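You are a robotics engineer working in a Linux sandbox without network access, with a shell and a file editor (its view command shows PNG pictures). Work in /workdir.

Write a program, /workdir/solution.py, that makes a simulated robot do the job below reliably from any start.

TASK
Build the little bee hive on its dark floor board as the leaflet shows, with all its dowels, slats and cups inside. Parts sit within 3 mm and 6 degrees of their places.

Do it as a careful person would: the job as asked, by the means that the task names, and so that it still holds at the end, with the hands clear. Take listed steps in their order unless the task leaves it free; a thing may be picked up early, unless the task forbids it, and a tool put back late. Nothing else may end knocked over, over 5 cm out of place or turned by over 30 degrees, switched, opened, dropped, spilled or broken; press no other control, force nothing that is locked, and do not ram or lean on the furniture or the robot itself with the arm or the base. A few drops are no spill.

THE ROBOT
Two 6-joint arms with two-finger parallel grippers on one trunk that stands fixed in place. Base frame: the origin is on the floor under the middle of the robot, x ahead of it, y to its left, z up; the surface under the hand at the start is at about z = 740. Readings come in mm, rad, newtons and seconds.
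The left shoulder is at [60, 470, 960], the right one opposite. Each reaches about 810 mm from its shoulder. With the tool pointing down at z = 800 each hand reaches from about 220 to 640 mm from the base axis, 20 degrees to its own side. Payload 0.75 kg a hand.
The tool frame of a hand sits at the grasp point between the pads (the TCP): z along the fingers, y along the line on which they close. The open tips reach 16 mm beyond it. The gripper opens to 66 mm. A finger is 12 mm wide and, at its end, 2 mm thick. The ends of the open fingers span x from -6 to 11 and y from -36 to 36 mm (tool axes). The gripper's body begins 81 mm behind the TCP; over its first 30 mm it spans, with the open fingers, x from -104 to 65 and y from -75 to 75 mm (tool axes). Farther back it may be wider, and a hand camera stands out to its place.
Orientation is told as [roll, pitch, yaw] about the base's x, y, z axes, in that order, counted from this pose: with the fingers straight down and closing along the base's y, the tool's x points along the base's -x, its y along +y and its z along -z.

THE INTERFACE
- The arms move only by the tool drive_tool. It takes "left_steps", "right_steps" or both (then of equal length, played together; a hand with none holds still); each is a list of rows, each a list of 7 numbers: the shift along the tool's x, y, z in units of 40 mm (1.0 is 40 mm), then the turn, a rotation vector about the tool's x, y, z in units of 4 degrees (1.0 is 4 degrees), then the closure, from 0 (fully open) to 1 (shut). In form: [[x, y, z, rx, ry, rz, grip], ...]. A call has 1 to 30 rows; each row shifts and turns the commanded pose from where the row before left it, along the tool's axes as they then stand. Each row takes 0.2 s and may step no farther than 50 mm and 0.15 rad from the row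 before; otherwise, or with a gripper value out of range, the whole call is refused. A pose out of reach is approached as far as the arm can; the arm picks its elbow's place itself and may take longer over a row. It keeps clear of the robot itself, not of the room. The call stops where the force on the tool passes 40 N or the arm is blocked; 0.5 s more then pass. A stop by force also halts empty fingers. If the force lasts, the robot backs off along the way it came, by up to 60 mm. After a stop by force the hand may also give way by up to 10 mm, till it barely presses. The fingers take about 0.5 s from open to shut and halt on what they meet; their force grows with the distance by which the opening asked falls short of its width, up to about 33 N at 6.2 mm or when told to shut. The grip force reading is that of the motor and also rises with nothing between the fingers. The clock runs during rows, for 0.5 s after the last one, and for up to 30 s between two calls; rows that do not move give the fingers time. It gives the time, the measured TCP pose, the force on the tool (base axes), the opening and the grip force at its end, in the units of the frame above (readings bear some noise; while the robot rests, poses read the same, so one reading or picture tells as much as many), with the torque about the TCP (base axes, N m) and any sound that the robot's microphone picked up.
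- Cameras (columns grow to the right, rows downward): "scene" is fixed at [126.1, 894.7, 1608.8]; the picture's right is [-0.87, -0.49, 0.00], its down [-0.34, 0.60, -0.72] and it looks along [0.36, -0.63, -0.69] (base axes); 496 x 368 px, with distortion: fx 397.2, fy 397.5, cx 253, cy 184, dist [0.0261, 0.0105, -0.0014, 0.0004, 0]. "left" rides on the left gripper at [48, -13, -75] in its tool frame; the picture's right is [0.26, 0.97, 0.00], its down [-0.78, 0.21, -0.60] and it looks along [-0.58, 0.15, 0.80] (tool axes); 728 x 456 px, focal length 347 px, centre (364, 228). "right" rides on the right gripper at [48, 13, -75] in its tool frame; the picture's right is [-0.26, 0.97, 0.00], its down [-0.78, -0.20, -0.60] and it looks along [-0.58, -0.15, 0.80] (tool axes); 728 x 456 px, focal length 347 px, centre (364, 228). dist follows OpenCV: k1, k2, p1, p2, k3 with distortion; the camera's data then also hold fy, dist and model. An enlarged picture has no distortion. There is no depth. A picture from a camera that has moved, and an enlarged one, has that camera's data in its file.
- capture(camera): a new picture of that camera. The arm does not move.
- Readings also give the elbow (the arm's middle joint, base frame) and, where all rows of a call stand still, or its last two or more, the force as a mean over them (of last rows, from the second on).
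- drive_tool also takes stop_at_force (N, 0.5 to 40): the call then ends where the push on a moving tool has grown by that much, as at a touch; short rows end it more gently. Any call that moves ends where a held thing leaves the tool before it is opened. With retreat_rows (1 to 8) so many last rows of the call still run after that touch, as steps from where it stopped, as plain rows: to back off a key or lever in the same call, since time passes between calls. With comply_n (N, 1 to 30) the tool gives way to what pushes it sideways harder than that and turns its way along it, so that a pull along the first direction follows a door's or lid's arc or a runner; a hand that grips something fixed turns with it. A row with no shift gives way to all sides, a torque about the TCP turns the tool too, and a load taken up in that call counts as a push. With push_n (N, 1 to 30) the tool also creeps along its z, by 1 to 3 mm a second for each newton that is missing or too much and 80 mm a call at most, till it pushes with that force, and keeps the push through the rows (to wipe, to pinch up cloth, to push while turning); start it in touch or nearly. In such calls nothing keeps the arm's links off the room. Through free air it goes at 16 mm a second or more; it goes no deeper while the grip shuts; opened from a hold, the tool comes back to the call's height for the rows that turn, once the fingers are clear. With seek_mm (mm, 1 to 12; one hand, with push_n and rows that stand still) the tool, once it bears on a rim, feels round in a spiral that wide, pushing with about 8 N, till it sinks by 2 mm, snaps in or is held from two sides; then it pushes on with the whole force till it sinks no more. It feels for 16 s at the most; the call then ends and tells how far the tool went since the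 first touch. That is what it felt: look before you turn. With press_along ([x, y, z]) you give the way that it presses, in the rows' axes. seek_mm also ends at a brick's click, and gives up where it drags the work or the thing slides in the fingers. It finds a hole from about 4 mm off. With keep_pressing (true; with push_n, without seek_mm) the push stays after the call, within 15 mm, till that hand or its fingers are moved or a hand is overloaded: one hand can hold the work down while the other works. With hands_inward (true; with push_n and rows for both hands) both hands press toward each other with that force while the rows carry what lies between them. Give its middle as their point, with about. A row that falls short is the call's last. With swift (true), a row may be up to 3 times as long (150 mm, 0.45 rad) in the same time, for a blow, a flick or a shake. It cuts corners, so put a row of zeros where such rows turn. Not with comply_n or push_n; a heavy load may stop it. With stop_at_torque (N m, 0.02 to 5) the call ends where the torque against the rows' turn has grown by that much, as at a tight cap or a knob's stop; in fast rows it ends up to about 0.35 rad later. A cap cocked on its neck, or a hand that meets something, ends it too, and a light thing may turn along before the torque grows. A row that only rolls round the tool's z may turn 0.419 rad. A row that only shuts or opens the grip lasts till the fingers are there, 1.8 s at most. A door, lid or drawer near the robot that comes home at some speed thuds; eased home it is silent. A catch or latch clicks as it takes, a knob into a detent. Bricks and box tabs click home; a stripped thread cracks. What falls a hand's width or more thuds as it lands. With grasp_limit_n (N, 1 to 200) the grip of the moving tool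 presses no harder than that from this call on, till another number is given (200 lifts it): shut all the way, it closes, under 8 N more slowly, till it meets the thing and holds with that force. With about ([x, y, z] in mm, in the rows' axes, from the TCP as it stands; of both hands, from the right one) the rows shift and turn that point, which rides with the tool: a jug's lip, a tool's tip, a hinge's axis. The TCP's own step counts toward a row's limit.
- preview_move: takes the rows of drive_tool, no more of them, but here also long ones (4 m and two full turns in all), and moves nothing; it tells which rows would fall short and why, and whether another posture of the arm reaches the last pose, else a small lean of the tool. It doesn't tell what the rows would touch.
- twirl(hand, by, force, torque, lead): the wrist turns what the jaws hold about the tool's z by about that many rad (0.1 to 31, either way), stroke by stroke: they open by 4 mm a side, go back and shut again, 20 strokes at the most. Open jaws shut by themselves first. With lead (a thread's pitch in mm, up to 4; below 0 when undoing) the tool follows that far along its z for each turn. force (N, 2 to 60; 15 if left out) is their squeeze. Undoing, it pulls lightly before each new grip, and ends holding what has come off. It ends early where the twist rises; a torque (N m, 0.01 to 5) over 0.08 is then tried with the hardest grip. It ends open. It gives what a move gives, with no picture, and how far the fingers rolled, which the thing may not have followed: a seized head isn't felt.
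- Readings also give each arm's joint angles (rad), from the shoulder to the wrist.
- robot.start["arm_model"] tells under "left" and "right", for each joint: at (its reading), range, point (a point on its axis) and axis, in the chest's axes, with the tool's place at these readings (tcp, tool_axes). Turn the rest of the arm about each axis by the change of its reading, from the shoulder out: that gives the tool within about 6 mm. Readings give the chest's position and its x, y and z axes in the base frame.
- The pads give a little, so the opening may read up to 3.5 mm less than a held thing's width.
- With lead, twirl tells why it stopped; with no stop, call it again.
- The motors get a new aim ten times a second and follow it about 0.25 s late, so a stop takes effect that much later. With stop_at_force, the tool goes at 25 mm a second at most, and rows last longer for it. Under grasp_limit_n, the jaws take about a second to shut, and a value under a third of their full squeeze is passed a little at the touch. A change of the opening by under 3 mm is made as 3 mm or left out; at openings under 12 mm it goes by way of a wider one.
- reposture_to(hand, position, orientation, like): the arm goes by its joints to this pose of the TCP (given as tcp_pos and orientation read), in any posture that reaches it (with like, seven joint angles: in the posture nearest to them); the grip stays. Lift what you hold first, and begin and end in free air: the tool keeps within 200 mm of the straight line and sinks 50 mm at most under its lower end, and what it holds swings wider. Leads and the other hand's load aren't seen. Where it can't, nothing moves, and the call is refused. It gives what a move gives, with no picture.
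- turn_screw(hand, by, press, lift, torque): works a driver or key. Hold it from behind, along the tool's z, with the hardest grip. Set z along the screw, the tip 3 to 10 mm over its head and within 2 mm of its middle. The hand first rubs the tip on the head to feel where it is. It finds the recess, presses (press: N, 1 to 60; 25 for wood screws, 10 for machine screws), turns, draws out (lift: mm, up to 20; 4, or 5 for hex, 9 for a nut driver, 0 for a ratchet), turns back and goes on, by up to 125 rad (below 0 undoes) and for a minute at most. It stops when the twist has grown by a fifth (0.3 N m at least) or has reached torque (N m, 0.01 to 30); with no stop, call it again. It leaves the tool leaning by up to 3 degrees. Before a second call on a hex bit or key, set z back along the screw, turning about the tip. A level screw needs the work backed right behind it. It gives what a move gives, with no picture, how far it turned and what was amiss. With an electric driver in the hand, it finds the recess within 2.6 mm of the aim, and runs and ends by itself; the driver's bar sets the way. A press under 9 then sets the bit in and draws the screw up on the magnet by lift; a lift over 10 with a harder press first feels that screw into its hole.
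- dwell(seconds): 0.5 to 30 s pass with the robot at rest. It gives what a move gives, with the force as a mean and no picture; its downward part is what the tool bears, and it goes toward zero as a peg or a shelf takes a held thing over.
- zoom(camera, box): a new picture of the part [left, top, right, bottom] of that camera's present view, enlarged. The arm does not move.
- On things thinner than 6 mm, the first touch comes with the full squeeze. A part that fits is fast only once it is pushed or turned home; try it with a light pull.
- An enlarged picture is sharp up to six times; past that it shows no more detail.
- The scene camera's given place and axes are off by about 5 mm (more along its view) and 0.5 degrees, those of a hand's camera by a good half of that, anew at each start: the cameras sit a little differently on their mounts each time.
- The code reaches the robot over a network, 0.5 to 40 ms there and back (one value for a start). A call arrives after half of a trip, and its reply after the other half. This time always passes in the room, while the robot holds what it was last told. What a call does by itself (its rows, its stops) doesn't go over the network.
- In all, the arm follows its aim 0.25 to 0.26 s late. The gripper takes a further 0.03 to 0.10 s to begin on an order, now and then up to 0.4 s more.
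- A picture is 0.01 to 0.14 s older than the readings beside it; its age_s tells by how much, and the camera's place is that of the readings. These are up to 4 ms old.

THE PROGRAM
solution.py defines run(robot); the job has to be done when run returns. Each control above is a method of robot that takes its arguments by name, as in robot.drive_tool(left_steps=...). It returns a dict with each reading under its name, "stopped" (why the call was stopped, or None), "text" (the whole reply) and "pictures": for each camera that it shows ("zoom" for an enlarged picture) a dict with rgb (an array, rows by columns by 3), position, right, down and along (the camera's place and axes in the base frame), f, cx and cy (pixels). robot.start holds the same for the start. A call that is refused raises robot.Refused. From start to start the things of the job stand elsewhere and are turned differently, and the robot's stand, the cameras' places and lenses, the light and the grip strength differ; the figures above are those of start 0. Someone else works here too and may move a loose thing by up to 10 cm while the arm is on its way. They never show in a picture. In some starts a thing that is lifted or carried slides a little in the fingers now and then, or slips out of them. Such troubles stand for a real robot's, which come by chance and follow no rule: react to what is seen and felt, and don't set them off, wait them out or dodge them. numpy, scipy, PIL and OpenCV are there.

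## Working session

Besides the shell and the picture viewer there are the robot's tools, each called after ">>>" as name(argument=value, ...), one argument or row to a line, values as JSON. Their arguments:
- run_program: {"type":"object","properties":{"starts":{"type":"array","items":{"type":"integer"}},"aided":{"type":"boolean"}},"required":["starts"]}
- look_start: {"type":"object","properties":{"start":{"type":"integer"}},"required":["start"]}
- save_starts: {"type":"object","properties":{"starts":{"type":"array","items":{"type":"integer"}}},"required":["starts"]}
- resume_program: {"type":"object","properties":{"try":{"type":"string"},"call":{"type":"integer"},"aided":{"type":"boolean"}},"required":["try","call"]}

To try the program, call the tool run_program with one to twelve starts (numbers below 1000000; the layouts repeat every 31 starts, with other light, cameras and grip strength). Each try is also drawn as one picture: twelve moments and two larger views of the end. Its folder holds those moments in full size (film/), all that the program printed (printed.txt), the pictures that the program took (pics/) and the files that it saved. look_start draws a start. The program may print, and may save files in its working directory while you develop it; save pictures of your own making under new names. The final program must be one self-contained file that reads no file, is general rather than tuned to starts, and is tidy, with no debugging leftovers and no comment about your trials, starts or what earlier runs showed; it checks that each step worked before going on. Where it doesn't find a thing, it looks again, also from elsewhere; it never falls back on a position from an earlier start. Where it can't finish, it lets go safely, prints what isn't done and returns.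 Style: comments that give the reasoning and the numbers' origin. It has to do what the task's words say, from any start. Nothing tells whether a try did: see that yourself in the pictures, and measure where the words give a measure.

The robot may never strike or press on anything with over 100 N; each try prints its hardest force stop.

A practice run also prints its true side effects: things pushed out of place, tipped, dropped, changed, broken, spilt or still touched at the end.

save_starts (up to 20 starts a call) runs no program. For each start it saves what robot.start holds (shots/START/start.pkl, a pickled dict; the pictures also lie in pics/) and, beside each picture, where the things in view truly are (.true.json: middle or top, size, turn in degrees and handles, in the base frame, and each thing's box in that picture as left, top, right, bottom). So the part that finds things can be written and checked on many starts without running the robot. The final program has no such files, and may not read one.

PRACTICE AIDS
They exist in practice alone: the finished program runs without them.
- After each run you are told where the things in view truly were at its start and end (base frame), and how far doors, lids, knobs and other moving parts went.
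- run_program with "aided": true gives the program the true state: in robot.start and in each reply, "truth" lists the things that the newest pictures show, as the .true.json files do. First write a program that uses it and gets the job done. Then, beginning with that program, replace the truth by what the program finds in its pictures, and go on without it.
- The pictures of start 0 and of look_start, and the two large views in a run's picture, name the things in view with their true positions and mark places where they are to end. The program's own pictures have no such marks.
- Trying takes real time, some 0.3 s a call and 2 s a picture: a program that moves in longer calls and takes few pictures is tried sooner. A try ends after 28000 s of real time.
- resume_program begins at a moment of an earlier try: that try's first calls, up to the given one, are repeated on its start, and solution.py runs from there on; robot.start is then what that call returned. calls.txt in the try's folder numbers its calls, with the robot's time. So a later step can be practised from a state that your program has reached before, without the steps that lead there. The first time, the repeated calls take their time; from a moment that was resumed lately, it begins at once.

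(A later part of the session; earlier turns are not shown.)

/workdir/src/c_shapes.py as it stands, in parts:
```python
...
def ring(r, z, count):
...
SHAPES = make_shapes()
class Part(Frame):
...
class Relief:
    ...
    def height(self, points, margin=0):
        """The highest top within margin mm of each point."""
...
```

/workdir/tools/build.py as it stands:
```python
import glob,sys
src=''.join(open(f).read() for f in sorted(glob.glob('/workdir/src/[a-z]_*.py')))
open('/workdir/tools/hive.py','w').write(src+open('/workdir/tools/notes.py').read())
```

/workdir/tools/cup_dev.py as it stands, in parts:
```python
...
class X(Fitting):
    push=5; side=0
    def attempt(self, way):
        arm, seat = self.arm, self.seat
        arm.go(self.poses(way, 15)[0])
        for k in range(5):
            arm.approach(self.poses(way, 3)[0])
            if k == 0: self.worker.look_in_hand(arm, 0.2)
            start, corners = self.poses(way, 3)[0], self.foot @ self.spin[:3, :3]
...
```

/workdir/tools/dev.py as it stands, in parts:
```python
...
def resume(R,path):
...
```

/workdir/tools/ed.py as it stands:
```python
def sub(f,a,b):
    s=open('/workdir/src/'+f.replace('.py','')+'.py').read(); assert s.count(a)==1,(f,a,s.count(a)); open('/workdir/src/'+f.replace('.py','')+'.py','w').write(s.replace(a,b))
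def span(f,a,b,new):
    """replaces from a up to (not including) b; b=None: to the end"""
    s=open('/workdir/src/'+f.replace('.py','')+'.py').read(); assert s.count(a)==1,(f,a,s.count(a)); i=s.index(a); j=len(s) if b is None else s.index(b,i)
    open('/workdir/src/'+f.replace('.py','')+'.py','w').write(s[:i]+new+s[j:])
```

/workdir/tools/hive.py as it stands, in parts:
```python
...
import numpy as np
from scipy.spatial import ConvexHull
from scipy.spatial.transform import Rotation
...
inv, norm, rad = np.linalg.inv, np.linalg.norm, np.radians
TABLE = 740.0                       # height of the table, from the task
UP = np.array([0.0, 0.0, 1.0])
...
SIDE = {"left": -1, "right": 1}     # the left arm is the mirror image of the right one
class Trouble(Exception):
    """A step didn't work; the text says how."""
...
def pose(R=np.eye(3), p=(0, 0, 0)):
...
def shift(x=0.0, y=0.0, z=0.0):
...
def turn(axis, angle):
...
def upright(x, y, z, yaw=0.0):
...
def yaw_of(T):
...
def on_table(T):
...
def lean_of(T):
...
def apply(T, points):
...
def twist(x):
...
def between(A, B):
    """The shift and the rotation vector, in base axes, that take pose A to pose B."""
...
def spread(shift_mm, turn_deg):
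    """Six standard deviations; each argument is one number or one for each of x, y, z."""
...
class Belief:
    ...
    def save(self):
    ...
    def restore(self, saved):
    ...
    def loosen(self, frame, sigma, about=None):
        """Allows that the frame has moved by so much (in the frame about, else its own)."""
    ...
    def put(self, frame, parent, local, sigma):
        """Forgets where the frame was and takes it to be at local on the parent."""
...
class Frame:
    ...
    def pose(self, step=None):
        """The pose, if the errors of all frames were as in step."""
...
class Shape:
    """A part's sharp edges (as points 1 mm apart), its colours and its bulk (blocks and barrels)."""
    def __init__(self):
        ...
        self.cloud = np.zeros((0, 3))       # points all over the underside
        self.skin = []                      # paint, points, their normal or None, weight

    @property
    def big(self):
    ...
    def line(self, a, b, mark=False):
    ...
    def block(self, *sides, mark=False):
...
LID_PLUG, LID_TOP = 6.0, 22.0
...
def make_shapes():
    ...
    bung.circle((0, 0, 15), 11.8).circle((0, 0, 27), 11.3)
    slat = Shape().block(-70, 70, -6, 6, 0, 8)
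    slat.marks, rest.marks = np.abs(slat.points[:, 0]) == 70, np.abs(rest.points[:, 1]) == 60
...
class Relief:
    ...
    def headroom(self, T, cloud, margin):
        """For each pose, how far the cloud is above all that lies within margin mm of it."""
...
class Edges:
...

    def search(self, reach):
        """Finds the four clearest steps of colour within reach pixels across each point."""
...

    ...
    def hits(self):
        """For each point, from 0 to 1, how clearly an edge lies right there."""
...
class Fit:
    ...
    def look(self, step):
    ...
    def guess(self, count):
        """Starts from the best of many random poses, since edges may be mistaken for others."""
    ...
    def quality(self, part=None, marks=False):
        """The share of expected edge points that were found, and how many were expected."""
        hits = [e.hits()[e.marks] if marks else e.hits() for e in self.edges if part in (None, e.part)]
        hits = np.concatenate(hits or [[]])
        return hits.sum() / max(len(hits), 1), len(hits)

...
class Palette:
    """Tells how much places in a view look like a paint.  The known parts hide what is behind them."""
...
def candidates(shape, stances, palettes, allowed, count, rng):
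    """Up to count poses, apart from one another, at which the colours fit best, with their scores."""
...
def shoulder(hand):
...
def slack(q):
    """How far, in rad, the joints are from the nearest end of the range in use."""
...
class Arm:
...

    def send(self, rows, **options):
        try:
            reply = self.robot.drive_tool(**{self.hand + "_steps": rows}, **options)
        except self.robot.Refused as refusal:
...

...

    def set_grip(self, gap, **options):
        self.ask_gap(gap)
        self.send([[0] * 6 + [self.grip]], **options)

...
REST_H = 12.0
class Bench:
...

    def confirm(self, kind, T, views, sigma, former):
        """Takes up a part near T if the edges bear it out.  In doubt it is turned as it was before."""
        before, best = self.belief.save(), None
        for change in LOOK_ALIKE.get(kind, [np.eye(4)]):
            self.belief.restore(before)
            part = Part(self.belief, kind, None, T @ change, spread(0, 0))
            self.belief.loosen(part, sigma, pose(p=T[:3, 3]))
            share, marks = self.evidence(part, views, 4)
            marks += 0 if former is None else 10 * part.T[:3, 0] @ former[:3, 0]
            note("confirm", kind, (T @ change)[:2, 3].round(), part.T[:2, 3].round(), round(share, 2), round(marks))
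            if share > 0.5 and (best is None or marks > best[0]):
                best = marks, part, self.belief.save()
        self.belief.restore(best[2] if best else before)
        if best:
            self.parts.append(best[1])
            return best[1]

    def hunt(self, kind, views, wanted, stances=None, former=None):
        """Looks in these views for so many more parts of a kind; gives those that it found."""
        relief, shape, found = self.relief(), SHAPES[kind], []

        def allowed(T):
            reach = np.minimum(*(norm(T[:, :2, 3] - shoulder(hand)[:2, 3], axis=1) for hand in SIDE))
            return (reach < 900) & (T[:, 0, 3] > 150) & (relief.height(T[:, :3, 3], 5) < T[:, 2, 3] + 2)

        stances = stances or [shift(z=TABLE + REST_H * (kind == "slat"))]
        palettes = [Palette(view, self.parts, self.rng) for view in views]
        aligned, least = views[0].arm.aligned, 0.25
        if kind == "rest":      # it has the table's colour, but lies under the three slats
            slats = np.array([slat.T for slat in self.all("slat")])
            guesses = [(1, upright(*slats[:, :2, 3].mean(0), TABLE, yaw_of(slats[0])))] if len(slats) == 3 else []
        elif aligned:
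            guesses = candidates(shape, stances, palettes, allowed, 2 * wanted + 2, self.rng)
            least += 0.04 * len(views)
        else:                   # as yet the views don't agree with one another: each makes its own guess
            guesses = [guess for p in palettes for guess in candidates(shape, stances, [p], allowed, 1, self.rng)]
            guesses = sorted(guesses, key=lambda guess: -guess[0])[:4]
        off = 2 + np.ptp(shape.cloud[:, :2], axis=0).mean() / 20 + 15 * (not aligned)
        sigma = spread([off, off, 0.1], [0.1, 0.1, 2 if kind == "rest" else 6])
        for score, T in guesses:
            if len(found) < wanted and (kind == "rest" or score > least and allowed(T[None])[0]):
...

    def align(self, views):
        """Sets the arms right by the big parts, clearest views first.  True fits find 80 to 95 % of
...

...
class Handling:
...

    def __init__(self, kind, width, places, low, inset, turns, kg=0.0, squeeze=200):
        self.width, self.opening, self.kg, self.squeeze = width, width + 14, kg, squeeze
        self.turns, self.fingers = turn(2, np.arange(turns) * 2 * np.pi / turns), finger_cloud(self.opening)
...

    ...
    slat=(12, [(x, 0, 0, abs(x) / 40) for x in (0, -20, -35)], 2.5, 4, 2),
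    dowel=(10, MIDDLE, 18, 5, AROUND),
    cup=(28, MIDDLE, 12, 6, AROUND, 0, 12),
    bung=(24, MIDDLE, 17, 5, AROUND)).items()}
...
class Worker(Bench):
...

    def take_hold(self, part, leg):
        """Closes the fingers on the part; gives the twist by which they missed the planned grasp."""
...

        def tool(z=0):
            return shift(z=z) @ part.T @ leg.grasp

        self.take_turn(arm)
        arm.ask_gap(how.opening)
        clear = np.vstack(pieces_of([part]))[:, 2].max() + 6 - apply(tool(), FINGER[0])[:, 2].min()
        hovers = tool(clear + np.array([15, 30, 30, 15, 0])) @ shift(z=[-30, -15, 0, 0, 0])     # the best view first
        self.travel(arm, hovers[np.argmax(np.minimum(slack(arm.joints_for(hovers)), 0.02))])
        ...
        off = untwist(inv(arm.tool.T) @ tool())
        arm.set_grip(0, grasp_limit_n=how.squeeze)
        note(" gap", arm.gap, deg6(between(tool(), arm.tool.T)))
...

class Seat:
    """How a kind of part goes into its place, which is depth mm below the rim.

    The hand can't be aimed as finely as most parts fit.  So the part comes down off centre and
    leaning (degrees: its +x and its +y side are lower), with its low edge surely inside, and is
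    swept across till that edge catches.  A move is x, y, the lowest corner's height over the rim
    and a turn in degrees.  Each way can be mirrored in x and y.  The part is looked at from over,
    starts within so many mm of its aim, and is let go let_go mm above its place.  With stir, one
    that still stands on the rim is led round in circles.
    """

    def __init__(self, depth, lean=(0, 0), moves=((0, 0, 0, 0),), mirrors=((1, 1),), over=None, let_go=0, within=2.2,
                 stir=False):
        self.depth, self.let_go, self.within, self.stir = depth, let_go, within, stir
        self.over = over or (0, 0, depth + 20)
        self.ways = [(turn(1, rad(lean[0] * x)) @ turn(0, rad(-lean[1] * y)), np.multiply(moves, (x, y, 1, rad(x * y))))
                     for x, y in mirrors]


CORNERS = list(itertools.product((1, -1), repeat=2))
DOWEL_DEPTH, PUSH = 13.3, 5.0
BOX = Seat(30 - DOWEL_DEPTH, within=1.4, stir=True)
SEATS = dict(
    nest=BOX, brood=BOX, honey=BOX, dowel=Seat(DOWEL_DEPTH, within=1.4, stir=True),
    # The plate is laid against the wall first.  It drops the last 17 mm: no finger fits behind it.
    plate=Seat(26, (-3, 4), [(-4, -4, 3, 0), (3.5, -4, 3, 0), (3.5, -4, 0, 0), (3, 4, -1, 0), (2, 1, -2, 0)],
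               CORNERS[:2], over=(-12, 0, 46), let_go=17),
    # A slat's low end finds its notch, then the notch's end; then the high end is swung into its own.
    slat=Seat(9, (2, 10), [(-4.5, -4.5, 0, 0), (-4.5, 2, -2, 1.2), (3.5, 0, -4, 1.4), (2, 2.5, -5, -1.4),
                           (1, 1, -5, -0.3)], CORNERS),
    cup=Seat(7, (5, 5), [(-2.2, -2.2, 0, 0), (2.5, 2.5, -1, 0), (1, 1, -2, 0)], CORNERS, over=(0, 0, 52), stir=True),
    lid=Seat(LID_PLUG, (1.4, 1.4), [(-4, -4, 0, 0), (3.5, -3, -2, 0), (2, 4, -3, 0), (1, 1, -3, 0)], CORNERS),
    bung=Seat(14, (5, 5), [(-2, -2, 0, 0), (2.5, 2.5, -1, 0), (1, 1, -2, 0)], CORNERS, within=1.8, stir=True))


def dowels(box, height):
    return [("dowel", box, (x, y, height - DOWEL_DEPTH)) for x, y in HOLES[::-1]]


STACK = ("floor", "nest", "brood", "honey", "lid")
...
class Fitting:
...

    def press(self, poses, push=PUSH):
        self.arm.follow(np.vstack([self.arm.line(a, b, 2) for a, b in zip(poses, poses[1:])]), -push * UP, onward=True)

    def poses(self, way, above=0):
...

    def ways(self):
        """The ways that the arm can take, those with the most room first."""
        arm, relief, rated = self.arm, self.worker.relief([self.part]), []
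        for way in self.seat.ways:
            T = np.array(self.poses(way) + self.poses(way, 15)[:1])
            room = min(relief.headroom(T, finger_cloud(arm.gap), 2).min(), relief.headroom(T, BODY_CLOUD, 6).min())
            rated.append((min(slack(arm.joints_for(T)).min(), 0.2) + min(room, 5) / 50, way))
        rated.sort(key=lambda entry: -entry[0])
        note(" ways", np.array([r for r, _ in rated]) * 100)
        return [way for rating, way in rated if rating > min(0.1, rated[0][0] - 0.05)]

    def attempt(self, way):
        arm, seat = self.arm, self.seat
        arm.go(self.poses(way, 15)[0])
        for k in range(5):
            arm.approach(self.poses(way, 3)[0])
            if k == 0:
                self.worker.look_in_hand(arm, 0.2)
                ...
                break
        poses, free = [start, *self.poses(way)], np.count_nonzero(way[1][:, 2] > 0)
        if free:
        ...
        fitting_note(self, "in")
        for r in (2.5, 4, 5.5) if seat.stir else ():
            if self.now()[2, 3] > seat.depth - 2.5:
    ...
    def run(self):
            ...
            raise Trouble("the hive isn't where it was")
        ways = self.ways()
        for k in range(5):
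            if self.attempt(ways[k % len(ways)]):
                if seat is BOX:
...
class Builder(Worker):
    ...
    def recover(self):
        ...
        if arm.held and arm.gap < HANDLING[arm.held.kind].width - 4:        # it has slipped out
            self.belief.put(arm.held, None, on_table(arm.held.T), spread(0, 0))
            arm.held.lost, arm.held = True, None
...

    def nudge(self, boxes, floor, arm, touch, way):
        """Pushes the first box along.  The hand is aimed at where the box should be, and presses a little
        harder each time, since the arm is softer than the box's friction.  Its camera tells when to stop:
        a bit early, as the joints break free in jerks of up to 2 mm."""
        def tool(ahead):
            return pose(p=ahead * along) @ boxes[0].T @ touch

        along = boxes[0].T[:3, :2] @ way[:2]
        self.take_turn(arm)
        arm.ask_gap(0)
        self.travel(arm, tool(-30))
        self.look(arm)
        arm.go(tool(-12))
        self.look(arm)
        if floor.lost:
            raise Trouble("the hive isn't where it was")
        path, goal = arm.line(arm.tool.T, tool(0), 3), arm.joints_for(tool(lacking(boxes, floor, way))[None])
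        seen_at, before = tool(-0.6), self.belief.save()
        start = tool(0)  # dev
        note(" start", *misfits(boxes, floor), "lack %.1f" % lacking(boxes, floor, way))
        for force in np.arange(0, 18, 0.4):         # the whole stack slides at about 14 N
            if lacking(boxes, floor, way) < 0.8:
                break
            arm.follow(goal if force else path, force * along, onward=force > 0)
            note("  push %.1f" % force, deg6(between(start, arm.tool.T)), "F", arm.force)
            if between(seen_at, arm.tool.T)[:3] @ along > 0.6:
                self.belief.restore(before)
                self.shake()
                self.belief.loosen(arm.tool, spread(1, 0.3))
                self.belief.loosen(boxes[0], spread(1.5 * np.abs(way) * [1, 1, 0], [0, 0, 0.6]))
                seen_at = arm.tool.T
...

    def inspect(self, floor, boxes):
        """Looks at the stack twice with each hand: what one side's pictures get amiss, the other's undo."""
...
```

View /workdir/view/a.png

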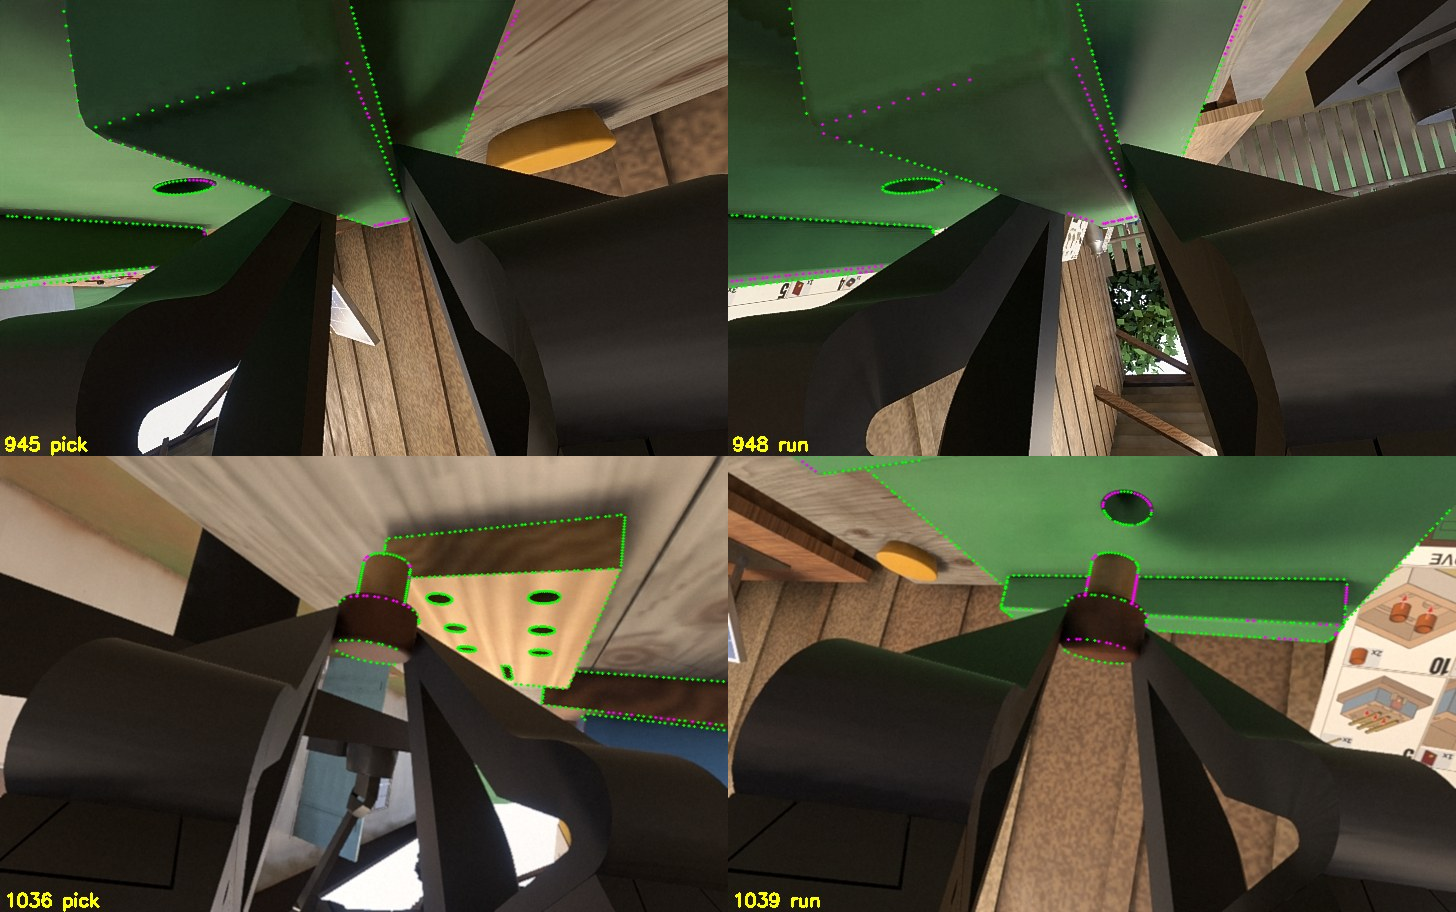

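```bash
cd /workdir && cat > /tmp/e.py <<'E'
import sys; sys.path.insert(0,'/workdir/tools')
from ed import *
# soft edges
sub('c_shapes',"""        self.skin = []                      # paint, points, their normal or None, weight
""","""        self.skin = []                      # paint, points, their normal or None, weight
        self.clarity = 1.0                  # how much of its edges shows, against the other parts'
""")
sub('c_shapes',"""    slat = Shape().block(""","""    lid.clarity = bung.clarity = 0.85       # both are dark, with rounded edges
    slat = Shape().block(""")
sub('d_vision',"""        hits = [e.hits()[e.marks] if marks else e.hits() for e in self.edges if part in (None, e.part)]
""","""        hits = [e.hits()[e.marks | (not marks)] / e.part.shape.clarity for e in self.edges if part in (None, e.part)]
""")
# full squeeze
sub('h_plan',"turns, kg=0.0, squeeze=200):\n        self.width, self.opening, self.kg, self.squeeze = width, width + 14, kg, squeeze","turns, kg=0.0):\n        self.width, self.opening, self.kg = width, width + 14, kg")
sub('h_plan',"AROUND, 0, 12),","AROUND),")
sub('i_skills',"arm.set_grip(0, grasp_limit_n=how.squeeze)","arm.set_grip(0)")
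sub('f_arm',"""    def set_grip(self, gap, **options):
        self.ask_gap(gap)
        self.send([[0] * 6 + [self.grip]], **options)""","""    def set_grip(self, gap):
        self.ask_gap(gap)
        self.send([[0] * 6 + [self.grip]])""")
sub('f_arm',"def send(self, rows, **options):","def send(self, rows):")
sub('f_arm',"""{self.hand + "_steps": rows}, **options)""","""{self.hand + "_steps": rows})""")
# nudge
span('j_job',"    def nudge(self","    def inspect(",'''    def nudge(self, boxes, floor, arm, touch, way):
        """Pushes the first box along.  The hand is aimed at where the box should be, and presses a little
        harder each time, since the arm is softer than the box's friction.  It stops 1.4 mm early: the
        fingertips stand out 0.9 mm more than their corners tell, and the joints break free in jerks."""
        def tool(ahead):
            return pose(p=ahead * along) @ boxes[0].T @ touch

        along = boxes[0].T[:3, :2] @ way[:2]
        self.take_turn(arm)
        arm.ask_gap(0)
        self.travel(arm, tool(-30))
        self.look(arm)
        arm.go(tool(-12))
        self.look(arm)
        if floor.lost:
            raise Trouble("the hive isn't where it was")
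        lack = lacking(boxes, floor, way)
        note(" start", *misfits(boxes, floor), "lack %.1f" % lack)
        arm.follow(arm.line(arm.tool.T, tool(0), 3))
        for force in np.arange(1.5, 18, 0.4):       # the whole stack slides at about 14 N
            arm.follow(arm.joints_for(tool(lack)[None]), force * along, onward=True)
            note("  push %.1f" % force, deg6(between(tool(0), arm.tool.T)), "F", arm.force)
            if between(tool(lack), arm.tool.T)[:3] @ along > -1.4:
                break
        x, y, spin = lack * way
        boxes[0].local = upright(x, y, 0, spin / LEVER) @ boxes[0].local
        self.belief.loosen(boxes[0], spread([0.7, 0.7, 0], [0, 0, 0.5]))
        arm.go(tool(-30), 10)

''')
# fitting
span('j_job',"class Seat:","def dowels(",'''class Seat:
    """How a kind of part goes into its place, which is depth mm below the rim.

    The hand can't be aimed as finely as most parts fit.  So the part comes down off centre and
    leaning (degrees: its +x and its +y side are lower), with its low edge surely inside, and is
    swept across till that edge catches.  A move is x, y, the lowest corner's height over the rim
    and a turn in degrees; the first free ones are made without pressing, which in free air would
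    pull the soft arm 2 to 3 mm aside.  Each way can be mirrored in x and y.  The part is looked at
    from over, starts within so many mm of its aim, and is let go let_go mm above its place.  With
    stir, one that still stands on the rim is led round in circles.
    """

    def __init__(self, depth, moves, lean=(0, 0), mirrors=((1, 1),), free=0, over=None, let_go=0, within=2.2,
                 stir=False):
        self.depth, self.free, self.let_go, self.within, self.stir = depth, free, let_go, within, stir
        self.over = over or (0, 0, depth + 20)
        self.ways = [(turn(1, rad(lean[0] * x)) @ turn(0, rad(-lean[1] * y)), np.multiply(moves, (x, y, 1, rad(x * y))))
                     for x, y in mirrors]


CORNERS = list(itertools.product((1, -1), repeat=2))
DOWEL_DEPTH = 13.3
PUSH, FRICTION = 3.5, 0.7       # how hard a part is pressed down, and what it then takes to drag it along
# The dowels' chamfers find their holes from 2 mm off, so dowels and boxes go straight down.
BOX, DOWEL = (Seat(depth, [(0, 0, -4, 0)], free=1, within=1.4, stir=True) for depth in (30 - DOWEL_DEPTH, DOWEL_DEPTH))
SEATS = dict(
    nest=BOX, brood=BOX, honey=BOX, dowel=DOWEL,
    # The plate is laid against the wall first.  It drops the last 17 mm: no finger fits behind it.
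    plate=Seat(26, [(-4, -4, 3, 0), (3.5, -4, 3, 0), (3.5, -4, 0, 0), (3, 4, -1, 0), (2, 1, -2, 0)], (-3, 4),
               CORNERS[:2], free=2, over=(-12, 0, 46), let_go=17),
    # A slat's low end finds its notch, then the notch's end; then the high end is swung into its own.
    slat=Seat(9, [(-4.5, -4.5, 0, 0), (-4.5, 2, -2, 1.2), (3.5, 0, -4, 1.4), (2, 2.5, -5, -1.4), (1, 1, -5, -0.3)],
              (2, 10), CORNERS),
    cup=Seat(7, [(-2.2, -2.2, 0, 0), (2.5, 2.5, -1, 0), (1, 1, -2, 0)], (5, 5), CORNERS, over=(0, 0, 52), stir=True),
    lid=Seat(LID_PLUG, [(-4, -4, 0, 0), (3.5, -3, -2, 0), (2, 4, -3, 0), (1, 1, -3, 0)], (1.4, 1.4), CORNERS),
    bung=Seat(14, [(-2, -2, 0, 0), (2.5, 2.5, -1, 0), (1, 1, -2, 0)], (5, 5), CORNERS, within=1.8, stir=True))


''')
sub('j_job',"""    def press(self, poses, push=PUSH):
        self.arm.follow(np.vstack([self.arm.line(a, b, 2) for a, b in zip(poses, poses[1:])]), -push * UP, onward=True)
""","""    def press(self, poses, push=-PUSH * UP):
        self.arm.follow(np.vstack([self.arm.line(a, b, 2) for a, b in zip(poses, poses[1:])]), push, onward=True)

    def sweep(self, start, way):
        \"\"\"Makes the moves of a way.  All but the last, which eases off, also pull against the friction.\"\"\"
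        poses, across = [start, *self.poses(way)], way[1][:, :2]
        steps = np.diff(across, axis=0, prepend=across[:1]) @ self.place()[:3, :2].T
        pulls = FRICTION * steps / np.maximum(norm(steps, axis=1, keepdims=True), 1)
        pulls[-1] = 0
        for k, pull in enumerate(pulls):
            self.press(poses[k:k + 2], PUSH * (pull - UP) * (k >= self.seat.free))
            fitting_note(self, "  move")
        return poses[-1]
""")
span('j_job',"    def ways(self):","    def attempt(",'''    def ways(self):
        """The ways that the arm can take, those with the most room first.  Sweeping toward the robot is
        liked better: the pressing arm gives that way, and a box dragged there can be pushed back."""
        arm, relief, rated = self.arm, self.worker.relief([self.part]), []
        for way in self.seat.ways:
            T = np.array(self.poses(way) + self.poses(way, 15)[:1])
            room = min(relief.headroom(T, finger_cloud(arm.gap), 2).min(), relief.headroom(T, BODY_CLOUD, 6).min())
            rating = min(slack(arm.joints_for(T)).min(), 0.2) + min(room, 5) / 50
            if room > -4:
                rated.append((rating + 0.06 * (way[1][0, 0] > 0), way))
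        rated.sort(key=lambda entry: -entry[0])
        note(" ways", np.array([r for r, _ in rated]) * 100)
        if not rated:
            raise Trouble("the %s has turned in the fingers, and the hand has no room" % self.part.kind)
        return [way for rating, way in rated if rating > min(0.1, rated[0][0] - 0.05)]

''')
span('j_job',"        poses, free = [start, *self.poses(way)]","        for r in (2.5","""        swept, inside = self.sweep(start, way), self.tool(z=max(seat.depth - 3, seat.let_go))
        fitting_note(self, "swept")
        self.press([swept, inside])
        fitting_note(self, "in")
""")
sub('j_job',"""        ways = self.ways()
        for k in range(5):
            if self.attempt""","""        for k in range(5):
            ways = self.ways()
            if self.attempt""")
E
python3 /tmp/e.py && python3 tools/build.py && grep -n "local = upright\|def lacking" -A3 src/*.py | head -20; grep -h -B3 " ways \[ *\(19\|2[0-4]\)" runs/029*/log.txt | cut -c1-100 | head -24
```

```text
src/h_plan.py:170:def lacking(boxes, floor, ways):
src/h_plan.py-171-    """How far the first box should go along each way.  Those on it ride along and may go too far,
src/h_plan.py-172-    which matters most toward the back: no hand reaches round to push from there."""
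src/h_plan.py-173-    lack = -misfits(boxes, floor) @ ways.T / (ways * ways).sum(-1)
--
src/j_job.py:311:        boxes[0].local = upright(x, y, 0, spin / LEVER) @ boxes[0].local
src/j_job.py-312-        self.belief.loosen(boxes[0], spread([0.7, 0.7, 0], [0, 0, 0.5]))
src/j_job.py-313-        arm.go(tool(-30), 10)
src/j_job.py-314-
449 travel right 19 [-3.2  1.6 -1.5 -0.1 -0.0  0.1]
450   see run br70/17 ho82/201 tr89/159
450    slid [ 0.1 -0.1  0.2 -0.0  0.0  0.1]
450  ways [23.7]
--
132 travel left 39 [ 0.2 -2.1  0.4 -0.3 -0.3  0.2]
133   see run ne85/207 ho86/121 fl93/46
133    slid [ 0.3 -0.0  0.1  0.1  0.1  0.0]
133  ways [19.9]
--
197 travel left 22 [ 0.5 -1.9  1.0 -0.3 -0.3 -0.1]
198   see run ne67/302 fl87/75 do80/43
198    slid [-0.2  0.0 -0.0  0.1 -0.1 -0.0]
198  ways [19.5]
--
977 travel right 21 [-1.6  1.3 -4.3 -0.3  0.1 -0.4]
978   see run li62/259
978    slid [ 0.1  0.0  0.0 -0.0  0.1  0.0]
978  ways [24.7 21.2 20.0  1.4]
```

```bash
cd /workdir && cat > /tmp/e.py <<'E'
import sys; sys.path.insert(0,'/workdir/tools')
from ed import *
sub('j_job',"boxes[0].local = upright(x, y, 0, spin / LEVER) @ boxes[0].local","boxes[0].local = boxes[0].local @ upright(x, y, 0, spin / LEVER)")
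sub('j_job',"        lack = lacking(boxes, floor, way)\n","        lack = max(lacking(boxes, floor, way), 0)\n")
sub('a_base',"from scipy.spatial import ConvexHull","from scipy.optimize import linprog\nfrom scipy.spatial import ConvexHull")
s=open('/workdir/src/c_shapes.py').read().rstrip('\n')+'''

    def settle(self, T, shape):
        """Where a part comes to rest if it falls at T: on the plane that holds its middle lowest."""
        heights = self.height(apply(on_table(T), shape.cloud), 1) - shape.cloud[:, 2]
        plane = np.c_[np.ones(len(heights)), shape.cloud[:, :2]]
        z, dx, dy = linprog([1, 0, 0], -plane, -heights, bounds=[(TABLE, None), (-0.5, 0.5), (-0.5, 0.5)]).x
        return upright(*T[:2, 3], z, yaw_of(T)) @ twist([0, 0, 0, np.arctan(dy), -np.arctan(dx), 0])


'''
open('/workdir/src/c_shapes.py','w').write(s)
span('g_bench',"    def confirm(self","    def align(",'''    def confirm(self, kind, T, views, sigma, former):
        """Takes up a part near T if the edges bear it out.  In doubt it is turned as it was before."""
        before, best = self.belief.save(), None
        for change in LOOK_ALIKE.get(kind, [np.eye(4)]):
            self.belief.restore(before)
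            part = Part(self.belief, kind, None, T @ change, spread(0, 0))
            self.belief.loosen(part, sigma, pose(p=T[:3, 3]))
            share, marks = self.evidence(part, views, 4)
            marks += 0 if former is None else 10 * part.T[:3, 0] @ former[:3, 0]
            note("confirm", kind, (T @ change)[:3, 3].round(), part.T[:3, 3].round(), round(share, 2), round(marks))
            if share > (0.5 if former is None else 0.6) and (best is None or marks > best[0]):
                best = marks, part, self.belief.save()
        self.belief.restore(best[2] if best else before)
        if best:
            self.parts.append(best[1])
            return best[1]

    def hunt(self, kind, views, wanted, stances=None, former=None, fallen=False):
        """Looks in these views for so many more parts of a kind; gives those that it found.  One that
        has fallen may lie on other things, or lean on those up to 30 mm high."""
        relief, shape, found = self.relief(), SHAPES[kind], []

        def allowed(T):
            reach = np.minimum(*(norm(T[:, :2, 3] - shoulder(hand)[:2, 3], axis=1) for hand in SIDE))
            free = np.abs(relief.headroom(T, shape.cloud, 0) + 15) < 17 if fallen else (
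                relief.height(T[:, :3, 3], 5) < T[:, 2, 3] + 2)
            return (reach < 900) & (T[:, 0, 3] > 150) & free

        stances = stances or [shift(z=TABLE + REST_H * (kind == "slat"))]
        palettes = [Palette(view, self.parts, self.rng) for view in views]
        aligned, least = views[0].arm.aligned, 0.25
        if kind == "rest":      # it has the table's colour, but lies under the three slats
            slats = np.array([slat.T for slat in self.all("slat")])
            guesses = [(1, upright(*slats[:, :2, 3].mean(0), TABLE, yaw_of(slats[0])))] if len(slats) == 3 else []
        elif aligned:
            guesses = candidates(shape, stances, palettes, allowed, 2 * wanted + 2, self.rng)
            least += 0.04 * len(views)
        else:                   # as yet the views don't agree with one another: each makes its own guess
            guesses = [guess for p in palettes for guess in candidates(shape, stances, [p], allowed, 1, self.rng)]
            guesses = sorted(guesses, key=lambda guess: -guess[0])[:4]
        off = 2 + np.ptp(shape.cloud[:, :2], axis=0).mean() / 20 + 15 * (not aligned)
        for score, T in guesses:
            if len(found) < wanted and (kind == "rest" or score > least and allowed(T[None])[0]):
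                note("score", round(score, 1))
                sigma = spread([off, off, 0.1], [0.1, 0.1, 2 if kind == "rest" else 6])
                if fallen and relief.height(apply(T, shape.cloud), int(off)).max() > TABLE:
                    T, sigma = relief.settle(T, shape), spread([off, off, 3], [2.5, 2.5, 6])
                if part := self.confirm(kind, T, views, sigma, former):
                    found.append(part)
                    relief = self.relief()
        return found

''')
span('i_skills',"    def search(self","    def take_hold(",'''    def locate(self, part, sign, views):
        """Hunts in these views for the part, which is known by sign, as if its place had been forgotten.
        A loose one is sought on the table and on the tops of what stands near.  Tells if it was found."""
        known, before, former = self.parts, self.belief.save(), sign.T
        self.parts = [p for p in known if p is not part and not (p.built and part.built)]
        near = [p for p in self.parts if p.shape.blocks.size and norm((p.T - former)[:2, 3]) < 200]
        levels = {TABLE} | {2 * round(apply(p.T, p.shape.pieces[0])[:, 2].max() / 2) for p in near}
        for z in [former[2, 3]] if part.built else sorted(levels):
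            if found := [p.T for p in self.hunt(sign.kind, views, 1, [shift(z=z)], former, not part.built)]:
                break
        self.belief.restore(before)
        self.parts = known
        if found:
            T = found[0] @ inv(former) @ part.T
            raised = 1 + 3 * (T[2, 3] > TABLE + 2)
            self.belief.put(part, None, T, spread([2, 2, 0.3 * raised], [0.2 * raised, 0.2 * raised, 1]))
            part.lost = False
            note("FOUND", part.kind, deg6(between(former, found[0])), found[0][:3, 3], "lean %.1f" % np.degrees(lean_of(T)))
        return bool(found)

    def search(self, part, anew=False):
        """Finds a lost part, or finds any part anew.  The hive is known by its topmost big part."""
        group = [p for p in self.parts if p.built] if part.built else [part]
        sign = max(group, key=lambda p: (p.shape.big, p.T[2, 3]))
        former, views = sign.T, []
        for offset in [(0, 0, 0), (0, 0, 0), *ring(130, 0, 5)]:
            try:
                arm = self.go_to_see([sign], former[:3, 3] + offset, 330, views)
            except Trouble:
                continue
            views.append(self.look(arm)[0])
            if not (part.lost or anew) or len(views) > 1 and (self.locate(part, sign, views) or not part.lost):
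                return
        if part.built:
            raise Trouble("the hive can't be found")
        self.parts.remove(part)
        self.look_round()

''')
sub('i_skills',"""        def tool(z=0):
            return shift(z=z) @ part.T @ leg.grasp
""","""        def tool(z=0):
            \"\"\"So high over the grasp; if the part leans, along the faces that the fingers will bear on.\"\"\"
            T = part.T @ leg.grasp
            return pose(p=z * (UP - T[2, 1] * T[:3, 1])) @ T
""")
sub('i_skills',"hovers = tool(clear + np.array([15, 30, 30, 15, 0])) @ shift(z=[-30, -15, 0, 0, 0])     # the best view first",
"hovers = np.array([tool(clear + up) @ shift(z=-back)        # the best view first\n                           for up, back in ((15, 30), (30, 15), (30, 0), (15, 0), (0, 0))])")
sub('j_job',"self.belief.put(arm.held, None, on_table(arm.held.T), spread(0, 0))","self.belief.put(arm.held, None, self.relief([arm.held]).settle(arm.held.T, arm.held.shape), spread(0, 0))")
E
python3 /tmp/e.py && python3 tools/build.py && cat > /tmp/t.py <<'E'
import sys; sys.path.insert(0,'/workdir/tools')
from dev import *
hv.LOG=sys.stdout
class R: Refused=RuntimeError
def load(c): return resume(R,'/workdir/runs/029_start41/ck/v%04d.pkl'%c)
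for cs in ((598,602),(598,602,605),(605,608)):
    w,v=load(cs[-1]); views=[]
    for c in cs:
        _,u=load(c); u.arm=w.arms[u.arm.hand]; u.camera=u.arm.camera; views.append(u)
    for k,s in SHAPES.items(): s.clarity=getattr(s,'clarity',1)
    part=w.all('honey')[0]; t=time.time()
    print(w.locate(part,part,views),time.time()-t, np.degrees(yaw_of(part.T)), apply(part.T,(0,0,22.5)))
E
python3 /tmp/t.py 2>&1 | tail -50
```

```text
602 score 1.3
602 confirm honey [371.0  16.0 746.0] [377.0  20.0 745.0] 0.8 -23
602 confirm honey [371.0  16.0 746.0] [376.0  19.0 746.0] 0.79 -19
602 confirm honey [371.0  16.0 746.0] [377.0  20.0 745.0] 0.88 21
602 confirm honey [371.0  16.0 746.0] [377.0  20.0 745.0] 0.82 -9
602 FOUND honey [  7.7 -43.2   5.1   0.4  -6.1  -9.4] [377.0  19.7 745.1] lean 6.1
True 0.6150238513946533 80.53326509759 [374.6  19.8 767.5]
605 score 1.7
605 confirm honey [371.0  20.0 740.0] [376.0  20.0 745.0] 0.76 -49
605 confirm honey [371.0  20.0 740.0] [377.0  20.0 745.0] 0.88 55
605 confirm honey [371.0  20.0 740.0] [377.0  20.0 745.0] 0.79 -25
605 confirm honey [371.0  20.0 740.0] [377.0  20.0 745.0] 0.77 -51
605 FOUND honey [  7.4 -43.1   5.0   0.4  -6.0  -9.4] [376.7  19.8 745.0] lean 6.0
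True 0.738792896270752 80.52827614921075 [374.3  19.9 767.4]
608 score 0.9
608 confirm honey [379.0  22.0 746.0] [377.0  21.0 745.0] 0.89 59
608 confirm honey [379.0  22.0 746.0] [376.0  20.0 745.0] 0.71 -41
608 confirm honey [379.0  22.0 746.0] [376.0  20.0 745.0] 0.68 -70
608 confirm honey [379.0  22.0 746.0] [379.0  22.0 746.0] 0.41 -64
608 FOUND honey [  7.7 -42.2   5.1   0.4  -6.0  -9.4] [377.0  20.7 745.1] lean 6.0
True 0.5253543853759766 80.51153632854336 [374.7  20.7 767.5]
```

```bash
cd /workdir && python3 tools/build.py && cp tools/job_dev.py solution.py && cat tools/job_dev.py | head -80 && wc -l src/* && ls
```

```text
import sys; sys.path.insert(0,'/workdir/tools')
from dev import *
import traceback
def run(robot):
    try:
        hv.run(setup(robot))
    except Exception:
        note(traceback.format_exc())
   112 src/a_base.py
    90 src/b_belief.py
   254 src/c_shapes.py
   218 src/d_vision.py
    88 src/e_hunt.py
   336 src/f_arm.py
   153 src/g_bench.py
   256 src/h_plan.py
   286 src/i_skills.py
   378 src/j_job.py
  2171 total
final.py
old
pics
runs
shots
solution.py
src
start0
tools
view
```

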